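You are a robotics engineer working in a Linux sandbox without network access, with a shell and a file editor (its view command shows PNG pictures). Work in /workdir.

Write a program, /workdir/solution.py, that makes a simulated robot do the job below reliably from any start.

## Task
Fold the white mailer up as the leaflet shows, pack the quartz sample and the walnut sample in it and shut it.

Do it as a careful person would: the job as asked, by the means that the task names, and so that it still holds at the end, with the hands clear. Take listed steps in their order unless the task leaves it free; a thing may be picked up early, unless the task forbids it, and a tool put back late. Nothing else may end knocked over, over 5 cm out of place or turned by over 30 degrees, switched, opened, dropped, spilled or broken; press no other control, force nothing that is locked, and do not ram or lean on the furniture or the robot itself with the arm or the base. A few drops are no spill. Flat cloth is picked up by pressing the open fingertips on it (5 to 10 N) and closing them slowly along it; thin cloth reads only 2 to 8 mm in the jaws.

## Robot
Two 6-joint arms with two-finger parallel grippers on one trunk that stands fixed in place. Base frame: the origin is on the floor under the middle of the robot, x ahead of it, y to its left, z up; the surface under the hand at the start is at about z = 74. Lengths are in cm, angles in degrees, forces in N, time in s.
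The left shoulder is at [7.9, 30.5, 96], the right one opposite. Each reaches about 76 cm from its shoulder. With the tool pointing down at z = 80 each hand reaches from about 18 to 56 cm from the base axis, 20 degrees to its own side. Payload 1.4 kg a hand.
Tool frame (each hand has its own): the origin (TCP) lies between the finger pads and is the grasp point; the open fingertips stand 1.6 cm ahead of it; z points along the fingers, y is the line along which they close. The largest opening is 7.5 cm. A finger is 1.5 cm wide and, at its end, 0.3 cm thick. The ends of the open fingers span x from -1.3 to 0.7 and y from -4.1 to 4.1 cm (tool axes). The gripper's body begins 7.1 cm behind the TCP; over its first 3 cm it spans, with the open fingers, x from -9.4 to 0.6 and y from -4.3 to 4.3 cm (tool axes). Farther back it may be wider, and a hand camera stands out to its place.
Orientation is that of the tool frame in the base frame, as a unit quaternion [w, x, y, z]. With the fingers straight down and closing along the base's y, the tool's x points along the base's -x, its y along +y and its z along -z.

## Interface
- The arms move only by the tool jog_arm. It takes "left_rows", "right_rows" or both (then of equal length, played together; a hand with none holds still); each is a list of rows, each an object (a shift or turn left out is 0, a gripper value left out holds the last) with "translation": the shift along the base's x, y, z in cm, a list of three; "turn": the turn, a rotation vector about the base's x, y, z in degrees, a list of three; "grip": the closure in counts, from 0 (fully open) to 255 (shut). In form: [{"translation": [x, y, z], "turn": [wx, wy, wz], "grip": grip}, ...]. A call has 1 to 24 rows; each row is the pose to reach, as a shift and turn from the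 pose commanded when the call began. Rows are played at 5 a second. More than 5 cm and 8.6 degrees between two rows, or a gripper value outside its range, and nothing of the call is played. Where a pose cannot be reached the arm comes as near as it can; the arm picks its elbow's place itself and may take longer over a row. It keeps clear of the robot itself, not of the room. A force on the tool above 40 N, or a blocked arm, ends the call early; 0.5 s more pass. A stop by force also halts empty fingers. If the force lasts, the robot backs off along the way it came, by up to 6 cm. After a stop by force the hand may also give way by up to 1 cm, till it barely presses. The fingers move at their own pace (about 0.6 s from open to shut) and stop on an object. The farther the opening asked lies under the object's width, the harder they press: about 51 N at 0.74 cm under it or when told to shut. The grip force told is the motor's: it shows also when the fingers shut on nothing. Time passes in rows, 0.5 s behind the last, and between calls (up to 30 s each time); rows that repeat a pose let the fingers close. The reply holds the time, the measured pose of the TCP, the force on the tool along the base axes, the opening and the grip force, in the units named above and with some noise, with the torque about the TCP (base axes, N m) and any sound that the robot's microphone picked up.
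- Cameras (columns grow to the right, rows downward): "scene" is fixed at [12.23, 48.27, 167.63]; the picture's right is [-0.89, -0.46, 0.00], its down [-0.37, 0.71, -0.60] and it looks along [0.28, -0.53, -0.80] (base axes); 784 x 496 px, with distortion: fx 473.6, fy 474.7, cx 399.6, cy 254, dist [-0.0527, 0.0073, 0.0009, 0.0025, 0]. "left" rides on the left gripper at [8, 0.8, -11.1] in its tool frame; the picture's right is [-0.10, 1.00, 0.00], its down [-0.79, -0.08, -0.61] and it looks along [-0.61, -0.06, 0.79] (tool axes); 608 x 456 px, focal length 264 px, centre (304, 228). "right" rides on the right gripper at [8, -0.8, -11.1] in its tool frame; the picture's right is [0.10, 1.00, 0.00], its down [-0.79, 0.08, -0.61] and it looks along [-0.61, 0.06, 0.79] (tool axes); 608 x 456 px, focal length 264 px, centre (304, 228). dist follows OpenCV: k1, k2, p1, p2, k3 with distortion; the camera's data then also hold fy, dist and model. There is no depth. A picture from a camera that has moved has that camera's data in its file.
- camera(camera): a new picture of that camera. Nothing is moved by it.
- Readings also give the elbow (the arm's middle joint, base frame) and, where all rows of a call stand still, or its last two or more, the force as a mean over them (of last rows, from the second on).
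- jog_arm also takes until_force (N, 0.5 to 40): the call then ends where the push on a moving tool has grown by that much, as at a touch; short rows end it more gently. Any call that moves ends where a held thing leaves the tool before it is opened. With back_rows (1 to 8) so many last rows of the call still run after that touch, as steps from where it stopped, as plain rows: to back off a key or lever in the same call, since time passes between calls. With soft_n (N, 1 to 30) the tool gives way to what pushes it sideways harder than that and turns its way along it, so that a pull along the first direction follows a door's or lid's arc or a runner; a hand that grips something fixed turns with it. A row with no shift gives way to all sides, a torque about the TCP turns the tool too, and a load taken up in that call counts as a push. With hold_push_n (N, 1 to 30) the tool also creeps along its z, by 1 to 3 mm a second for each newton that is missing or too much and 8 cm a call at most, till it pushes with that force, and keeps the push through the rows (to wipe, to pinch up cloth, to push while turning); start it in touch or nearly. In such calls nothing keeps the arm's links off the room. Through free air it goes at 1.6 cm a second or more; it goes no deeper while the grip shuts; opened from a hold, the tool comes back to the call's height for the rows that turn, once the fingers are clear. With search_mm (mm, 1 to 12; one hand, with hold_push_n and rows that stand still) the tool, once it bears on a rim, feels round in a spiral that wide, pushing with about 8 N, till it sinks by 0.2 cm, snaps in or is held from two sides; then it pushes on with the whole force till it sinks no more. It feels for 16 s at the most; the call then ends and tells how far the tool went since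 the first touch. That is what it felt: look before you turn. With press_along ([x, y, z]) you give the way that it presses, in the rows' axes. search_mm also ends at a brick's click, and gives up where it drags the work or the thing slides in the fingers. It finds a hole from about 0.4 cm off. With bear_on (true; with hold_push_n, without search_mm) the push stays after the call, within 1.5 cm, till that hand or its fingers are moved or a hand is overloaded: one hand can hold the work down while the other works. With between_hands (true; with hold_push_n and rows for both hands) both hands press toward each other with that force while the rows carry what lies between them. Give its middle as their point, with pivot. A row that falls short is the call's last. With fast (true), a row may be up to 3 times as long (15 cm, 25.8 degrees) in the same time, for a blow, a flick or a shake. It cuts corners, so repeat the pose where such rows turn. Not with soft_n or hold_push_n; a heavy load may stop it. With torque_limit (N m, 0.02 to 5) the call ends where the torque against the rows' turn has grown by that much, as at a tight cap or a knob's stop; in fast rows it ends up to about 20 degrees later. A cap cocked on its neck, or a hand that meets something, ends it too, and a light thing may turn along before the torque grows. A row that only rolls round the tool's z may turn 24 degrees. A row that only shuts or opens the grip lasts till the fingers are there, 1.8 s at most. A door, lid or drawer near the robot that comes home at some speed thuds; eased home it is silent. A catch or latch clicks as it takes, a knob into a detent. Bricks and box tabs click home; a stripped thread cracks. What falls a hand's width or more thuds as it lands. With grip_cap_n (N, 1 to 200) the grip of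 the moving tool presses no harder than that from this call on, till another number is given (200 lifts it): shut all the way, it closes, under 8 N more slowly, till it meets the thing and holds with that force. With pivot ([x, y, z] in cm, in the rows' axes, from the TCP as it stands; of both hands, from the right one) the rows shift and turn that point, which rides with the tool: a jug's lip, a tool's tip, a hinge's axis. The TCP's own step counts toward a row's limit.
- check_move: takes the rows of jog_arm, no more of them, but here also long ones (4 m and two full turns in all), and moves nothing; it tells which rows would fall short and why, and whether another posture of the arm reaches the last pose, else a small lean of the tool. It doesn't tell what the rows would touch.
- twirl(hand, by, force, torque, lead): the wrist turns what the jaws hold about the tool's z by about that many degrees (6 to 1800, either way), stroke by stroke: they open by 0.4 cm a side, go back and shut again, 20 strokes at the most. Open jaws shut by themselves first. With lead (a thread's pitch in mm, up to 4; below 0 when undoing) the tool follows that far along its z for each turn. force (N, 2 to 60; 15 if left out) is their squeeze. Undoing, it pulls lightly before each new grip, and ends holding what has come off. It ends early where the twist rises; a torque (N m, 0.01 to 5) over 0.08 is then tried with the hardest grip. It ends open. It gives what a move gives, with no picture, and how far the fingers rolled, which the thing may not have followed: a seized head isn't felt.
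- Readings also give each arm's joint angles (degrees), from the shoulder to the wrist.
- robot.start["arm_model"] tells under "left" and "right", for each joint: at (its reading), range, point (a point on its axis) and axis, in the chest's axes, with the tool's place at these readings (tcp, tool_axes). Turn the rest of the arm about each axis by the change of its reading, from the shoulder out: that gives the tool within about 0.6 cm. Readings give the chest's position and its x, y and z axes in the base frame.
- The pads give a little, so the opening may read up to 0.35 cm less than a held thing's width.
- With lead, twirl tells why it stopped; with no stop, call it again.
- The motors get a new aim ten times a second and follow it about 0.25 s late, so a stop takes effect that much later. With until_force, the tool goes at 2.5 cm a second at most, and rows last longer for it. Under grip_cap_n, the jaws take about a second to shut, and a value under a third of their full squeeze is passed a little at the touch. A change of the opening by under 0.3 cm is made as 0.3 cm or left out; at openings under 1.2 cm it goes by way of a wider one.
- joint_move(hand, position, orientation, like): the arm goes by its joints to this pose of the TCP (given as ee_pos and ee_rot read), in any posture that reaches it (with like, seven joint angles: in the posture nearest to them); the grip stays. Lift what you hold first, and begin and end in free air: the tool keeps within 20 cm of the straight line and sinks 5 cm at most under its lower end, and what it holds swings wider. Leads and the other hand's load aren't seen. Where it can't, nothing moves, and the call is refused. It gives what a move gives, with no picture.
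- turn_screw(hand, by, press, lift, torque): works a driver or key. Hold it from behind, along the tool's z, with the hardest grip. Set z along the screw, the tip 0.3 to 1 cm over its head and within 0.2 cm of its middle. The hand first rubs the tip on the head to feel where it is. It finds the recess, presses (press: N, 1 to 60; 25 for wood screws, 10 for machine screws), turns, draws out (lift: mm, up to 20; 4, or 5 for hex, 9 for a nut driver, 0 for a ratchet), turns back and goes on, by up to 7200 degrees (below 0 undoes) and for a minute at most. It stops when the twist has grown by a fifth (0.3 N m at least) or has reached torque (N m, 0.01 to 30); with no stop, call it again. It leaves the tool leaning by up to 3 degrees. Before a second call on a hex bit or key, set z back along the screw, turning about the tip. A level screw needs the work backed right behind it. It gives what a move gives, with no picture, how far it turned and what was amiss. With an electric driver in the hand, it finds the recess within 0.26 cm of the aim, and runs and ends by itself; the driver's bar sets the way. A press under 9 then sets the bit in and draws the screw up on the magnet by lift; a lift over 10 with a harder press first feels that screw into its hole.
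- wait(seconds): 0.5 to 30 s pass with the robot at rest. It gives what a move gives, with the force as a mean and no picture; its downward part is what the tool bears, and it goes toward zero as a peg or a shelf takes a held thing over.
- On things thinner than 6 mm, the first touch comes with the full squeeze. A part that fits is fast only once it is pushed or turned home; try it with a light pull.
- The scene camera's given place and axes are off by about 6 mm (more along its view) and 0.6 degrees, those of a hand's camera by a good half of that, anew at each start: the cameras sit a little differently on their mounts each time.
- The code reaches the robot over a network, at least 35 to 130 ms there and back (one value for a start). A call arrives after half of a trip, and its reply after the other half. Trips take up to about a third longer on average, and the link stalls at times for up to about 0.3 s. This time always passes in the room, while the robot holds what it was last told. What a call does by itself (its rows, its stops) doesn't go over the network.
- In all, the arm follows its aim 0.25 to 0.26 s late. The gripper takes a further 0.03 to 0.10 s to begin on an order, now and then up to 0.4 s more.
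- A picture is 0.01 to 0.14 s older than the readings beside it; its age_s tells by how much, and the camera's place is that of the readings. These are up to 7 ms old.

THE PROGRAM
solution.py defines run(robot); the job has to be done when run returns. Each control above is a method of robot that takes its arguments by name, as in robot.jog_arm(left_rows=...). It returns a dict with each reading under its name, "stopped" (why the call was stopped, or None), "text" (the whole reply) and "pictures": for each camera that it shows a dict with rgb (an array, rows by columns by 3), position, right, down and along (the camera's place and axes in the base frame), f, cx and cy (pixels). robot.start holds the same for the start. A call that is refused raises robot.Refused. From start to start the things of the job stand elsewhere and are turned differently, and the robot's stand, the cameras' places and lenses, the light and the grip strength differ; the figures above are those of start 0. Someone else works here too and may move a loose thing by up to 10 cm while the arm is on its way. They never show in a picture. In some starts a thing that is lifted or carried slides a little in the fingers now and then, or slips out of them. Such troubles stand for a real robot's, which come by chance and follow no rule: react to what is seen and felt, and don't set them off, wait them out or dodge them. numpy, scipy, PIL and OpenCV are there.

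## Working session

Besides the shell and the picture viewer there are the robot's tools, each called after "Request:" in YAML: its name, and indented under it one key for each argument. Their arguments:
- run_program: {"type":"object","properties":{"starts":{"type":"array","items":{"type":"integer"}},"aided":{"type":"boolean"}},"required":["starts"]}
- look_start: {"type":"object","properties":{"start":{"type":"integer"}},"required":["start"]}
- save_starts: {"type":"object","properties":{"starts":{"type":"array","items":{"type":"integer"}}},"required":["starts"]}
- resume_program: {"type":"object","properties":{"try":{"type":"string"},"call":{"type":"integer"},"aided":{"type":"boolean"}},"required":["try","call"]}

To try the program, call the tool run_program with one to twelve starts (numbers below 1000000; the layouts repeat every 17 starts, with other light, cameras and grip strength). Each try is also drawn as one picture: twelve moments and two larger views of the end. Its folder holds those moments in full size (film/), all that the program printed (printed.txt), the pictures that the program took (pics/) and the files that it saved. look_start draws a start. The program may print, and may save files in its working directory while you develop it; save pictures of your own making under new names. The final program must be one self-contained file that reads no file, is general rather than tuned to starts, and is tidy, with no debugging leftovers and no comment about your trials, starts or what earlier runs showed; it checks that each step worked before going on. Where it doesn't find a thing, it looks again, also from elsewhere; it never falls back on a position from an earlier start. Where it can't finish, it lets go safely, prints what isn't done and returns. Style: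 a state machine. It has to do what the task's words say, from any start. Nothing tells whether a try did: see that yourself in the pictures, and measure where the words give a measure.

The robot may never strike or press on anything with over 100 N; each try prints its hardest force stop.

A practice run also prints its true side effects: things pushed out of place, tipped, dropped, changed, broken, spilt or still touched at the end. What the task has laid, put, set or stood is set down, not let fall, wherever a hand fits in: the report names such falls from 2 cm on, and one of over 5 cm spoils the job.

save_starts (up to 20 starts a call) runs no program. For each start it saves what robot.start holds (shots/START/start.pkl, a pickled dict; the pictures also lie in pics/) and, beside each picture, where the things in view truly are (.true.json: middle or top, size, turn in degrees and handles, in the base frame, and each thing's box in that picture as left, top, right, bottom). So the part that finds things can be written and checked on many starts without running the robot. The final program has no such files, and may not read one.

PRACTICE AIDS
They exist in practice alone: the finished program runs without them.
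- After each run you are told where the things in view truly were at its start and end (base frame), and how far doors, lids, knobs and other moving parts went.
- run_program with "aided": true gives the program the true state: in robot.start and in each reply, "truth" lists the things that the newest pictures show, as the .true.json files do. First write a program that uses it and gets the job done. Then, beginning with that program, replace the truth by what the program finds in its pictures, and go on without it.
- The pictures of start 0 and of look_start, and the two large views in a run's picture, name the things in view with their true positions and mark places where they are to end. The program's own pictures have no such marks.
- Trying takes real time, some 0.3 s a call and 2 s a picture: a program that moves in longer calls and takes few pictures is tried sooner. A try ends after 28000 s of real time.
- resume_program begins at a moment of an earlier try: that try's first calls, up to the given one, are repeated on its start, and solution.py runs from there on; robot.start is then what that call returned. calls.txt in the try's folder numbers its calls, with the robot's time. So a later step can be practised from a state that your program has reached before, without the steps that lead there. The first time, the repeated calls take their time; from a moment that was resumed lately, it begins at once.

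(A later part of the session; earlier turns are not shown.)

```bash
cd /workdir && ls -la src dev && wc -l src/* && cat b.sh o.sh
```

```text
dev:
total 220
drwxr-xr-x 2 agent agent  4096 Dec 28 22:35 .
drwxr-xr-x 9 agent agent  4096 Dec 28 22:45 ..
-rw-r--r-- 1 agent agent   811 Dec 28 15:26 aid.py
-rw-r--r-- 1 agent agent  3496 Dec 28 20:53 aid2.py
-rw-r--r-- 1 agent agent   570 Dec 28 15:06 base.py
-rw-r--r-- 1 agent agent  1778 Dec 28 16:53 c1.py
-rw-r--r-- 1 agent agent   779 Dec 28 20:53 c10.py
-rw-r--r-- 1 agent agent   374 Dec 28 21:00 c11.py
-rw-r--r-- 1 agent agent   790 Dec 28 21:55 c12.py
-rw-r--r-- 1 agent agent   632 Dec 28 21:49 c13.py
-rw-r--r-- 1 agent agent  2052 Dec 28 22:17 c14.py
-rw-r--r-- 1 agent agent  1581 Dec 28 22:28 c15.py
-rw-r--r-- 1 agent agent  2434 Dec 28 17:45 c2.py
-rw-r--r-- 1 agent agent  1264 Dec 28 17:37 c3.py
-rw-r--r-- 1 agent agent   424 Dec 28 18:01 c4.py
-rw-r--r-- 1 agent agent   188 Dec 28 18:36 c5.py
-rw-r--r-- 1 agent agent   277 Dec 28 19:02 c6.py
-rw-r--r-- 1 agent agent   446 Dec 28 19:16 c7.py
-rw-r--r-- 1 agent agent   793 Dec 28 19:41 c8.py
-rw-r--r-- 1 agent agent   312 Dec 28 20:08 c9.py
-rw-r--r-- 1 agent agent 53923 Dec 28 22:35 caldata.pkl
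-rw-r--r-- 1 agent agent  1131 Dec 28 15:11 cam.py
-rw-r--r-- 1 agent agent  2053 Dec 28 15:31 dbg.py
-rw-r--r-- 1 agent agent  2982 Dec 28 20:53 dbg2.py
-rw-r--r-- 1 agent agent  2583 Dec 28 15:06 e1.py
-rw-r--r-- 1 agent agent  1149 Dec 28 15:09 e2.py
-rw-r--r-- 1 agent agent   983 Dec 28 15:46 e3.py
-rw-r--r-- 1 agent agent  1199 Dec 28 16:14 e4.py
-rw-r--r-- 1 agent agent   724 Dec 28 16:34 e5.py
-rw-r--r-- 1 agent agent  1405 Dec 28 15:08 kin.py
-rw-r--r-- 1 agent agent  1463 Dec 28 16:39 lab.py
-rw-r--r-- 1 agent agent  2520 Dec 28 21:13 lab2.py
-rw-r--r-- 1 agent agent   455 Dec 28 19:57 mkstate.py
-rw-r--r-- 1 agent agent   517 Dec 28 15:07 mont.py
-rw-r--r-- 1 agent agent  2564 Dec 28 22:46 o2.py
-rw-r--r-- 1 agent agent  1521 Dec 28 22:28 o3.py
-rw-r--r-- 1 agent agent   646 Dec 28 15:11 off.py
-rw-r--r-- 1 agent agent  2839 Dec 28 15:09 rig.py
-rw-r--r-- 1 agent agent  1884 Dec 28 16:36 shape.py
-rw-r--r-- 1 agent agent 11326 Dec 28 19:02 sim.py

src:
total 108
drwxr-xr-x 2 agent agent  4096 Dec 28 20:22 .
drwxr-xr-x 9 agent agent  4096 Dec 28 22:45 ..
-rw-r--r-- 1 agent agent  2374 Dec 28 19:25 10_geo.py
-rw-r--r-- 1 agent agent  4978 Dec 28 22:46 20_arm.py
-rw-r--r-- 1 agent agent  5957 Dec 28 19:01 30_mailer.py
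-rw-r--r-- 1 agent agent 12802 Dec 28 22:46 40_see.py
-rw-r--r-- 1 agent agent  1922 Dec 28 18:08 42_find.py
-rw-r--r-- 1 agent agent  3917 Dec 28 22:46 45_room.py
-rw-r--r-- 1 agent agent  5299 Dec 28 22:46 50_rig.py
-rw-r--r-- 1 agent agent  9020 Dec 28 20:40 60_job.py
-rw-r--r-- 1 agent agent  3463 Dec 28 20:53 62_samples.py
-rw-r--r-- 1 agent agent  3275 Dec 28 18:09 65_drag.py
-rw-r--r-- 1 agent agent  7886 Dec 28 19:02 70_walls.py
-rw-r--r-- 1 agent agent  9664 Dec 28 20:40 75_sides.py
-rw-r--r-- 1 agent agent  6586 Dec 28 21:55 80_lid.py
   96 src/10_geo.py
  105 src/20_arm.py
  144 src/30_mailer.py
  227 src/40_see.py
   37 src/42_find.py
   76 src/45_room.py
  114 src/50_rig.py
  197 src/60_job.py
   62 src/62_samples.py
   60 src/65_drag.py
  149 src/70_walls.py
  183 src/75_sides.py
  120 src/80_lid.py
 1570 total
#!/bin/bash
# b.sh experiment [statefile]
cd /workdir; cat src/[1-8]*.py dev/dbg2.py dev/aid2.py $2 dev/$1.py > solution.py; python -c "exec(open('solution.py').read())"
#!/bin/bash
cd /workdir; n=$(ls -d runs/* | tail -1 | cut -c6-8); for d in runs/${n}_*; do echo "== $d"; cat $d/out.txt; done; date
```

```bash
cd /workdir && cat src/1* src/20* src/3*
```

```text
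import itertools
import math
import re

import cv2
import numpy as np

# ------------------------------------------------------------------ geometry
# Poses are 4 x 4 matrices; lengths are in cm, angles in degrees.

BENCH = 74.0
X, Y, Z = np.eye(3)


def unit(v):
    v = np.asarray(v, float)
    return v / np.linalg.norm(v)


def cos_sin(angle):
    return math.cos(math.radians(angle)), math.sin(math.radians(angle))


def heading(angle):
    return np.array([*cos_sin(angle), 0.0])


def wrap(angle):
    return (angle + 180) % 360 - 180


def rotation(vector):
    return cv2.Rodrigues(np.radians(np.asarray(vector, float)))[0]


def rotation_vector(matrix):
    return np.degrees(cv2.Rodrigues(np.ascontiguousarray(matrix[:3, :3]))[0].ravel())


def pose(place=(0, 0, 0), axes=None):
    result = np.eye(4)
    result[:3, 3] = place
    if axes is not None:
        result[:3, :3] = axes
    return result


def shifted(six):
    """The pose of a shift (first three numbers) and a rotation vector (last three)."""
    return pose(six[:3], rotation(six[3:]))


def turned(axis, point, angle):
    axes = rotation(np.asarray(axis, float) * angle)
    return pose(point - axes @ point, axes)


def inverse(frame):
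    return pose(-frame[:3, :3].T @ frame[:3, 3], frame[:3, :3].T)


def carry(frame, points):
    return np.asarray(points, float) @ frame[:3, :3].T + frame[:3, 3]


def axes_from(z, x):
    z = unit(z)
    x = unit(np.asarray(x, float) - z * np.dot(x, z))
    return np.column_stack([x, np.cross(z, x), z])


def apart(a, b):
    """Distance and angle between two poses."""
    return np.linalg.norm(a[:3, 3] - b[:3, 3]), np.linalg.norm(rotation_vector(b[:3, :3] @ a[:3, :3].T))


def between(a, b, share):
    turn = rotation_vector(b[:3, :3] @ a[:3, :3].T)
    return pose(a[:3, 3] + share * (b[:3, 3] - a[:3, 3]), rotation(share * turn) @ a[:3, :3])


def twist(axis, point):
    """The motion of one degree about an axis, as velocity at the origin and spin."""
    return np.radians(np.concatenate([np.cross(point, axis), axis]))


def free_twists(frame):
    """The motions of one cm along, and one degree about, each axis of a frame."""
    axes = frame[:3, :3].T
    return [np.concatenate([a, np.zeros(3)]) for a in axes] + [twist(a, frame[:3, 3]) for a in axes]


def yaw_of(frame):
    return math.degrees(math.atan2(frame[1, 0], frame[0, 0]))


# ------------------------------------------------------------------ the arms

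HANDS = ('left', 'right')
OWN_SIDE = {'left': 1, 'right': -1}
SHOULDER = {hand: pose((6, 30 * side, 96)) for hand, side in OWN_SIDE.items()}
LINKS = np.array([(0, 0, 0), (2.0, 0, 0), (0, 0, 26.4), (0, 0, 25.23), (0, 0, 7.4), (0, 0, 0)])
JOINT_AXES = (Z, Y, Y, Y, -X, Z)
WRIST = np.array([-4.45, 0.0, -16.6])
JOINT_LOW = np.array([-148, -88, 10, -74.2, -88, -118])
JOINT_HIGH = np.array([148, 118, 161, 101.8, 88, 118])
TIP = np.array([0, 0, 1.6])
HOME_JOINTS = np.array([0, 27.7, 88.4, 64, 0, 0])


def other(hand):
    return HANDS[1 - HANDS.index(hand)]


def link_frames(shoulder, joints):
    """The frame of each link, and last that of the tool."""
    frames = [shoulder]
    for link, axis, angle in zip(LINKS, JOINT_AXES, joints):
        frames.append(frames[-1] @ pose(link, rotation(axis * angle)))
    return frames[1:] + [frames[-1] @ pose(-WRIST)]


def solve_joints(shoulder, tool):
    """The joint angles for a pose of the tool; the elbow is straight where that is too far."""
    tool = inverse(shoulder) @ tool
    wrist = carry(tool, WRIST)
    yaw = math.atan2(wrist[1], wrist[0])
    axes = rotation(-Z * math.degrees(yaw)) @ tool[:3, :3]
    side = math.asin(max(-1.0, min(1.0, axes[1, 2])))
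    pitch = math.atan2(axes[0, 2], axes[2, 2]) % (2 * math.pi)
    across = np.array([math.cos(pitch), 0, -math.sin(pitch)])
    roll = math.atan2(-across @ axes[:, 1], across @ axes[:, 0])
    upper, fore, last = LINKS[2:5, 2]
    out = math.hypot(wrist[0], wrist[1]) - LINKS[1, 0] - last * math.sin(pitch)
    up = wrist[2] - last * math.cos(pitch)
    bend = math.acos(max(-1.0, min(1.0, (out ** 2 + up ** 2 - upper ** 2 - fore ** 2) / (2 * upper * fore))))
    lift = math.atan2(out, up) - math.atan2(fore * math.sin(bend), upper + fore * math.cos(bend))
    return np.degrees([yaw, lift, bend, pitch - lift - bend, side, roll])


def joint_margin(joints):
    return float(min((joints - JOINT_LOW).min(), (JOINT_HIGH - joints).min()))


def sag(joints):
    """How far the arm's weight bends each joint beyond what its motor reads."""
    upper, fore, pitch = np.radians(np.cumsum(joints[1:4]))
    wrist = 1.8 * math.sin(pitch)
    elbow = wrist + 5.2 * math.sin(fore)
    sideways = math.cos(pitch) * math.sin(math.radians(joints[4]))
    return np.array([0, 0.038 * (elbow + 8.2 * math.sin(upper)), 0.03 * elbow, 0.3 * wrist, 0.37 * sideways, 0])


def make_balls():
    """Balls that together make up an arm: link (6 is the tool), finger's side or 0, middle and radius."""
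    finger = [(0, 0.15, 1.15, 0.5), (-0.1, 0.25, 0.3, 0.65), (-1.2, 0.25, 0.1, 0.55), (-0.1, 0.4, -1.0, 0.8),
              (-1.4, 0.4, -1.0, 0.7), (-2.6, 0.4, -1.2, 0.6), (-0.3, 0.6, -2.6, 1.0), (-2.1, 0.6, -2.6, 0.9),
              (-3.9, 0.6, -2.7, 0.9), (-0.6, 1.0, -4.5, 1.3), (-3.2, 1.0, -4.5, 1.3), (-5.8, 1.0, -4.6, 1.2),
              (-0.6, 1.3, -6.2, 1.4), (-3.0, 1.3, -6.3, 1.4), (-5.5, 1.3, -6.3, 1.4), (-8.0, 1.3, -6.3, 1.4)]
    balls = [(6, side, x, side * y, z, r) for side in (1, -1) for x, y, z, r in finger]
    balls += [(6, 0, x, y, -8.4, 1.6) for x in (-8, -5.6, -3.2, -0.8) for y in (-3, -1, 1, 3)]
    balls += [(6, 0, -4.45, 0, z, 3.2) for z in (-12, -15, -18)]
    balls += [(6, 0, x, 0, -12.5, 1.0) for x in (0, 2, 4, 6)] + [(6, 0, 8.7, 0, -12.3, 2.2)]
    balls += [(3, 0, x, 0, z, 3.5) for x, z in ((-3, 7.4), (-6, 7.4), (0, 3.5), (-4.5, 2.5), (0, 0))]
    balls += [(2, 0, -5.5 + k * 0.8, 0, 4 * k, 4.0) for k in range(6)] + [(1, 0, 0, 0, z, 4.5) for z in range(2, 30, 5)]
    balls = np.array(balls)
    return balls[:, 0].astype(int), balls[:, 1], balls[:, 2:5], balls[:, 5]


BALL_LINK, BALL_SIDE, BALL_MIDDLE, BALL_RADIUS = make_balls()


class Arm:
    """Where an arm truly is when it reads certain joint angles.

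    Its errors are the offsets of the six readings, then the shift and the turn of its shoulder. In the
    middle of its reach the readings place the tool nearly right, whatever their offsets."""

    def __init__(self, hand, errors):
        self.offsets = errors[:6]
        self.shoulder = SHOULDER[hand] @ shifted(errors[6:] + (0, 0, 0, 0.13 * OWN_SIDE[hand], -0.77, 0))
        miss = self.tool(HOME_JOINTS) - link_frames(SHOULDER[hand], HOME_JOINTS)[6]
        self.shoulder[:3, 3] += 0.09 * Z - 0.86 * (miss[:3, 3] - errors[6:9])

    def frames(self, joints):
        return link_frames(self.shoulder, joints + self.offsets + sag(joints))

    def tool(self, joints):
        return self.frames(joints)[6]

    def joints(self, tool):
        true = solve_joints(self.shoulder, tool)
        return true - self.offsets - sag(true - self.offsets)

    def balls(self, joints, opening):
        """The middles of the arm's balls."""
        frames = np.array(self.frames(joints))[BALL_LINK]
        local = BALL_MIDDLE + np.outer(BALL_SIDE, Y) * opening / 2
        return np.einsum('nij,nj->ni', frames[:, :3, :3], local) + frames[:, :3, 3]


# ------------------------------------------------------------------ the mailer
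# Its frame: x to the right, y from the front wall to the lid, z up from the middle of the floor's thickness.

CARD = 0.3
FLOOR_X, FLOOR_Y = 9.85, 5.66
EAR_X, WING_X = 9.49, 8.75
WALL = 6.3
LID = 10.95
SIDES = {1: '+', -1: '-'}


def mirrored(points, sx, sy=1):
    return [(sx * x, sy * y) for x, y in points]


def both_halves(points):
    return points + mirrored(points, -1)[::-1]


def half_planes(outline):
    """The outward normal of each side of a convex outline, and how far along it that side lies."""
    out = np.cross(np.roll(outline, -1, 0) - outline, Z)
    out *= (np.sign(((outline - outline.mean(0)) * out).sum(1)) / np.linalg.norm(out, axis=1))[:, None]
    return out, (outline * out).sum(1)


class Panel:
    """A panel of the flat blank: the crease that joins it to its parent, its outline and its cut edges."""

    def __init__(self, parent, crease, outward, outline, cuts=()):
        self.parent = parent
        self.crease = np.array([*crease, 0.0])
        self.outward = np.array([*outward, 0.0])
        self.axis = np.cross(self.outward, Z)
        self.outline = np.array([(x, y, 0.0) for x, y in outline])
        self.middle = self.outline.mean(0)
        self.normals, self.bounds = half_planes(self.outline)
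        self.cuts = [np.array([(x, y, 0.0) for x, y in line]) for line in cuts]


def make_panels():
    ear = [(EAR_X, 5.98), (14.4, 5.98), (14.8, 6.4), (14.8, 10.2), (12.25, 11.62), (EAR_X, 11.8)]
    wing = [(WING_X, 12.15), (9.5, 12.2), (10.5, 12.65), (11.5, 13.3), (12.5, 14.4), (14.17, 16.9), (14.17, 20.45),
            (WING_X, 22.35)]
    tuck = both_halves([(8.3, 22.9), (8.3, 26.32), (7.98, 27.52), (7.1, 28.4), (5.9, 28.72)])
    panels = {
        'floor': Panel(None, (0, 0), (0, 1), both_halves([(FLOOR_X, -FLOOR_Y), (FLOOR_X, FLOOR_Y)]),
                       [mirrored([(9.0, 1.8), (9.0, 4.15)], sx, sy) for sx in SIDES for sy in SIDES]),
        'front': Panel('floor', (0, -FLOOR_Y), (0, -1), both_halves([(9.6, -FLOOR_Y), (9.6, -12.0)]),
                       [mirrored([(1.3, -12.0), (9.4, -12.0)], s) for s in SIDES]),
        'back': Panel('floor', (0, FLOOR_Y), (0, 1), both_halves([(9.6, FLOOR_Y), (9.6, 11.95)])),
        'lid': Panel('back', (0, 11.95), (0, 1), both_halves([(WING_X, 11.95), (WING_X, 22.9)])),
        'tuck': Panel('lid', (0, 22.9), (0, 1), tuck, [tuck]),
    }
    for s, tag in SIDES.items():
        def strip(parent, x0, y0, x1, y1, more=()):
            edges = [[(x0, y0), (x1, y1)], *more]
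            return Panel(parent, (s * x0, 0), (s, 0), mirrored([(x0, -y0), (x1, -y1), (x1, y1), (x0, y0)], s),
                         [mirrored(edge, s, sy) for edge in edges for sy in SIDES])

        def flap(parent, x, outline):
            return Panel(parent, (s * x, 0), (s, 0), outline, [outline])
        panels['front ear' + tag] = flap('front', EAR_X, mirrored(ear, s, -1))
        panels['back ear' + tag] = flap('back', EAR_X, mirrored(ear, s))
        panels['wing' + tag] = flap('lid', WING_X, mirrored(wing, s))
        panels['outer' + tag] = strip('floor', FLOOR_X, 5.84, 16.15, 5.84)
        panels['rim' + tag] = strip('outer' + tag, 16.15, 5.44, 16.82, 5.44)
        panels['inner' + tag] = strip('rim' + tag, 16.82, 5.44, 23.0, 5.12,
                                      ([(23.0, 0), (23.0, 1.6)], [(23.3, 2.3), (23.3, 3.7)]))
    return panels


PANELS = make_panels()
NAMES = list(PANELS)
HINGES = NAMES[1:]


def lineage(name):
    return [] if name is None else [name] + lineage(PANELS[name].parent)


CARRIES = np.array([[hinge in lineage(name) for hinge in HINGES] for name in NAMES], float)


def edge_samples(spacing=0.7):
    """Points on the cut edges and creases: panel, place, way along, way out of the panel, parent across a crease."""
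    samples = []
    for index, panel in enumerate(PANELS.values()):
        lines = [(a, b, -1) for cut in panel.cuts for a, b in zip(cut, cut[1:])]
        if panel.parent:
            ends = [p for p in panel.outline if abs((p - panel.crease) @ panel.outward) < 0.01]
            lines.append((*ends, NAMES.index(panel.parent)))
        for a, b, parent in lines:
            count = max(1, round(np.linalg.norm(b - a) / spacing) - 1)
            along = unit(b - a)
            out = np.cross(along, Z) * np.sign(np.cross(along, Z) @ (a - panel.middle))
            samples += [(index, a + (b - a) * (k + 1) / (count + 1), along, out, parent) for k in range(count)]
    return [np.array(column) for column in zip(*samples)]


EDGE_PANEL, EDGE_POINT, EDGE_ALONG, EDGE_OUT, EDGE_PARENT = edge_samples()


class Mailer:
    """Where the mailer lies and how far each crease is folded."""

    def __init__(self, frame, angles=None):
        self.frame = frame
        self.angles = {**dict.fromkeys(HINGES, 0.0), **(angles or {})}

    @classmethod
    def lying(cls, x, y, yaw, angles=None):
        return cls(pose((x, y, BENCH + CARD / 2), rotation(Z * yaw)), angles)

    @property
    def centre(self):
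        return self.frame[:3, 3]

    @property
    def yaw(self):
        return yaw_of(self.frame)

    def folded(self, angles):
        return Mailer(self.frame, {**self.angles, **angles})

    def level(self):
        return Mailer.lying(*self.centre[:2], self.yaw, self.angles)

    def moved(self, motion):
        """The mailer after a motion that is given in its own frame."""
        return Mailer(self.frame @ motion, self.angles)

    def frames(self):
        """For each panel the pose that carries it from the flat blank to where it is."""
        frames = {'floor': self.frame}
        for name in HINGES:
            panel = PANELS[name]
            frames[name] = frames[panel.parent] @ turned(panel.axis, panel.crease, self.angles[name])
        return frames

    def outlines(self):
        return {name: carry(frame, PANELS[name].outline) for name, frame in self.frames().items()}
```

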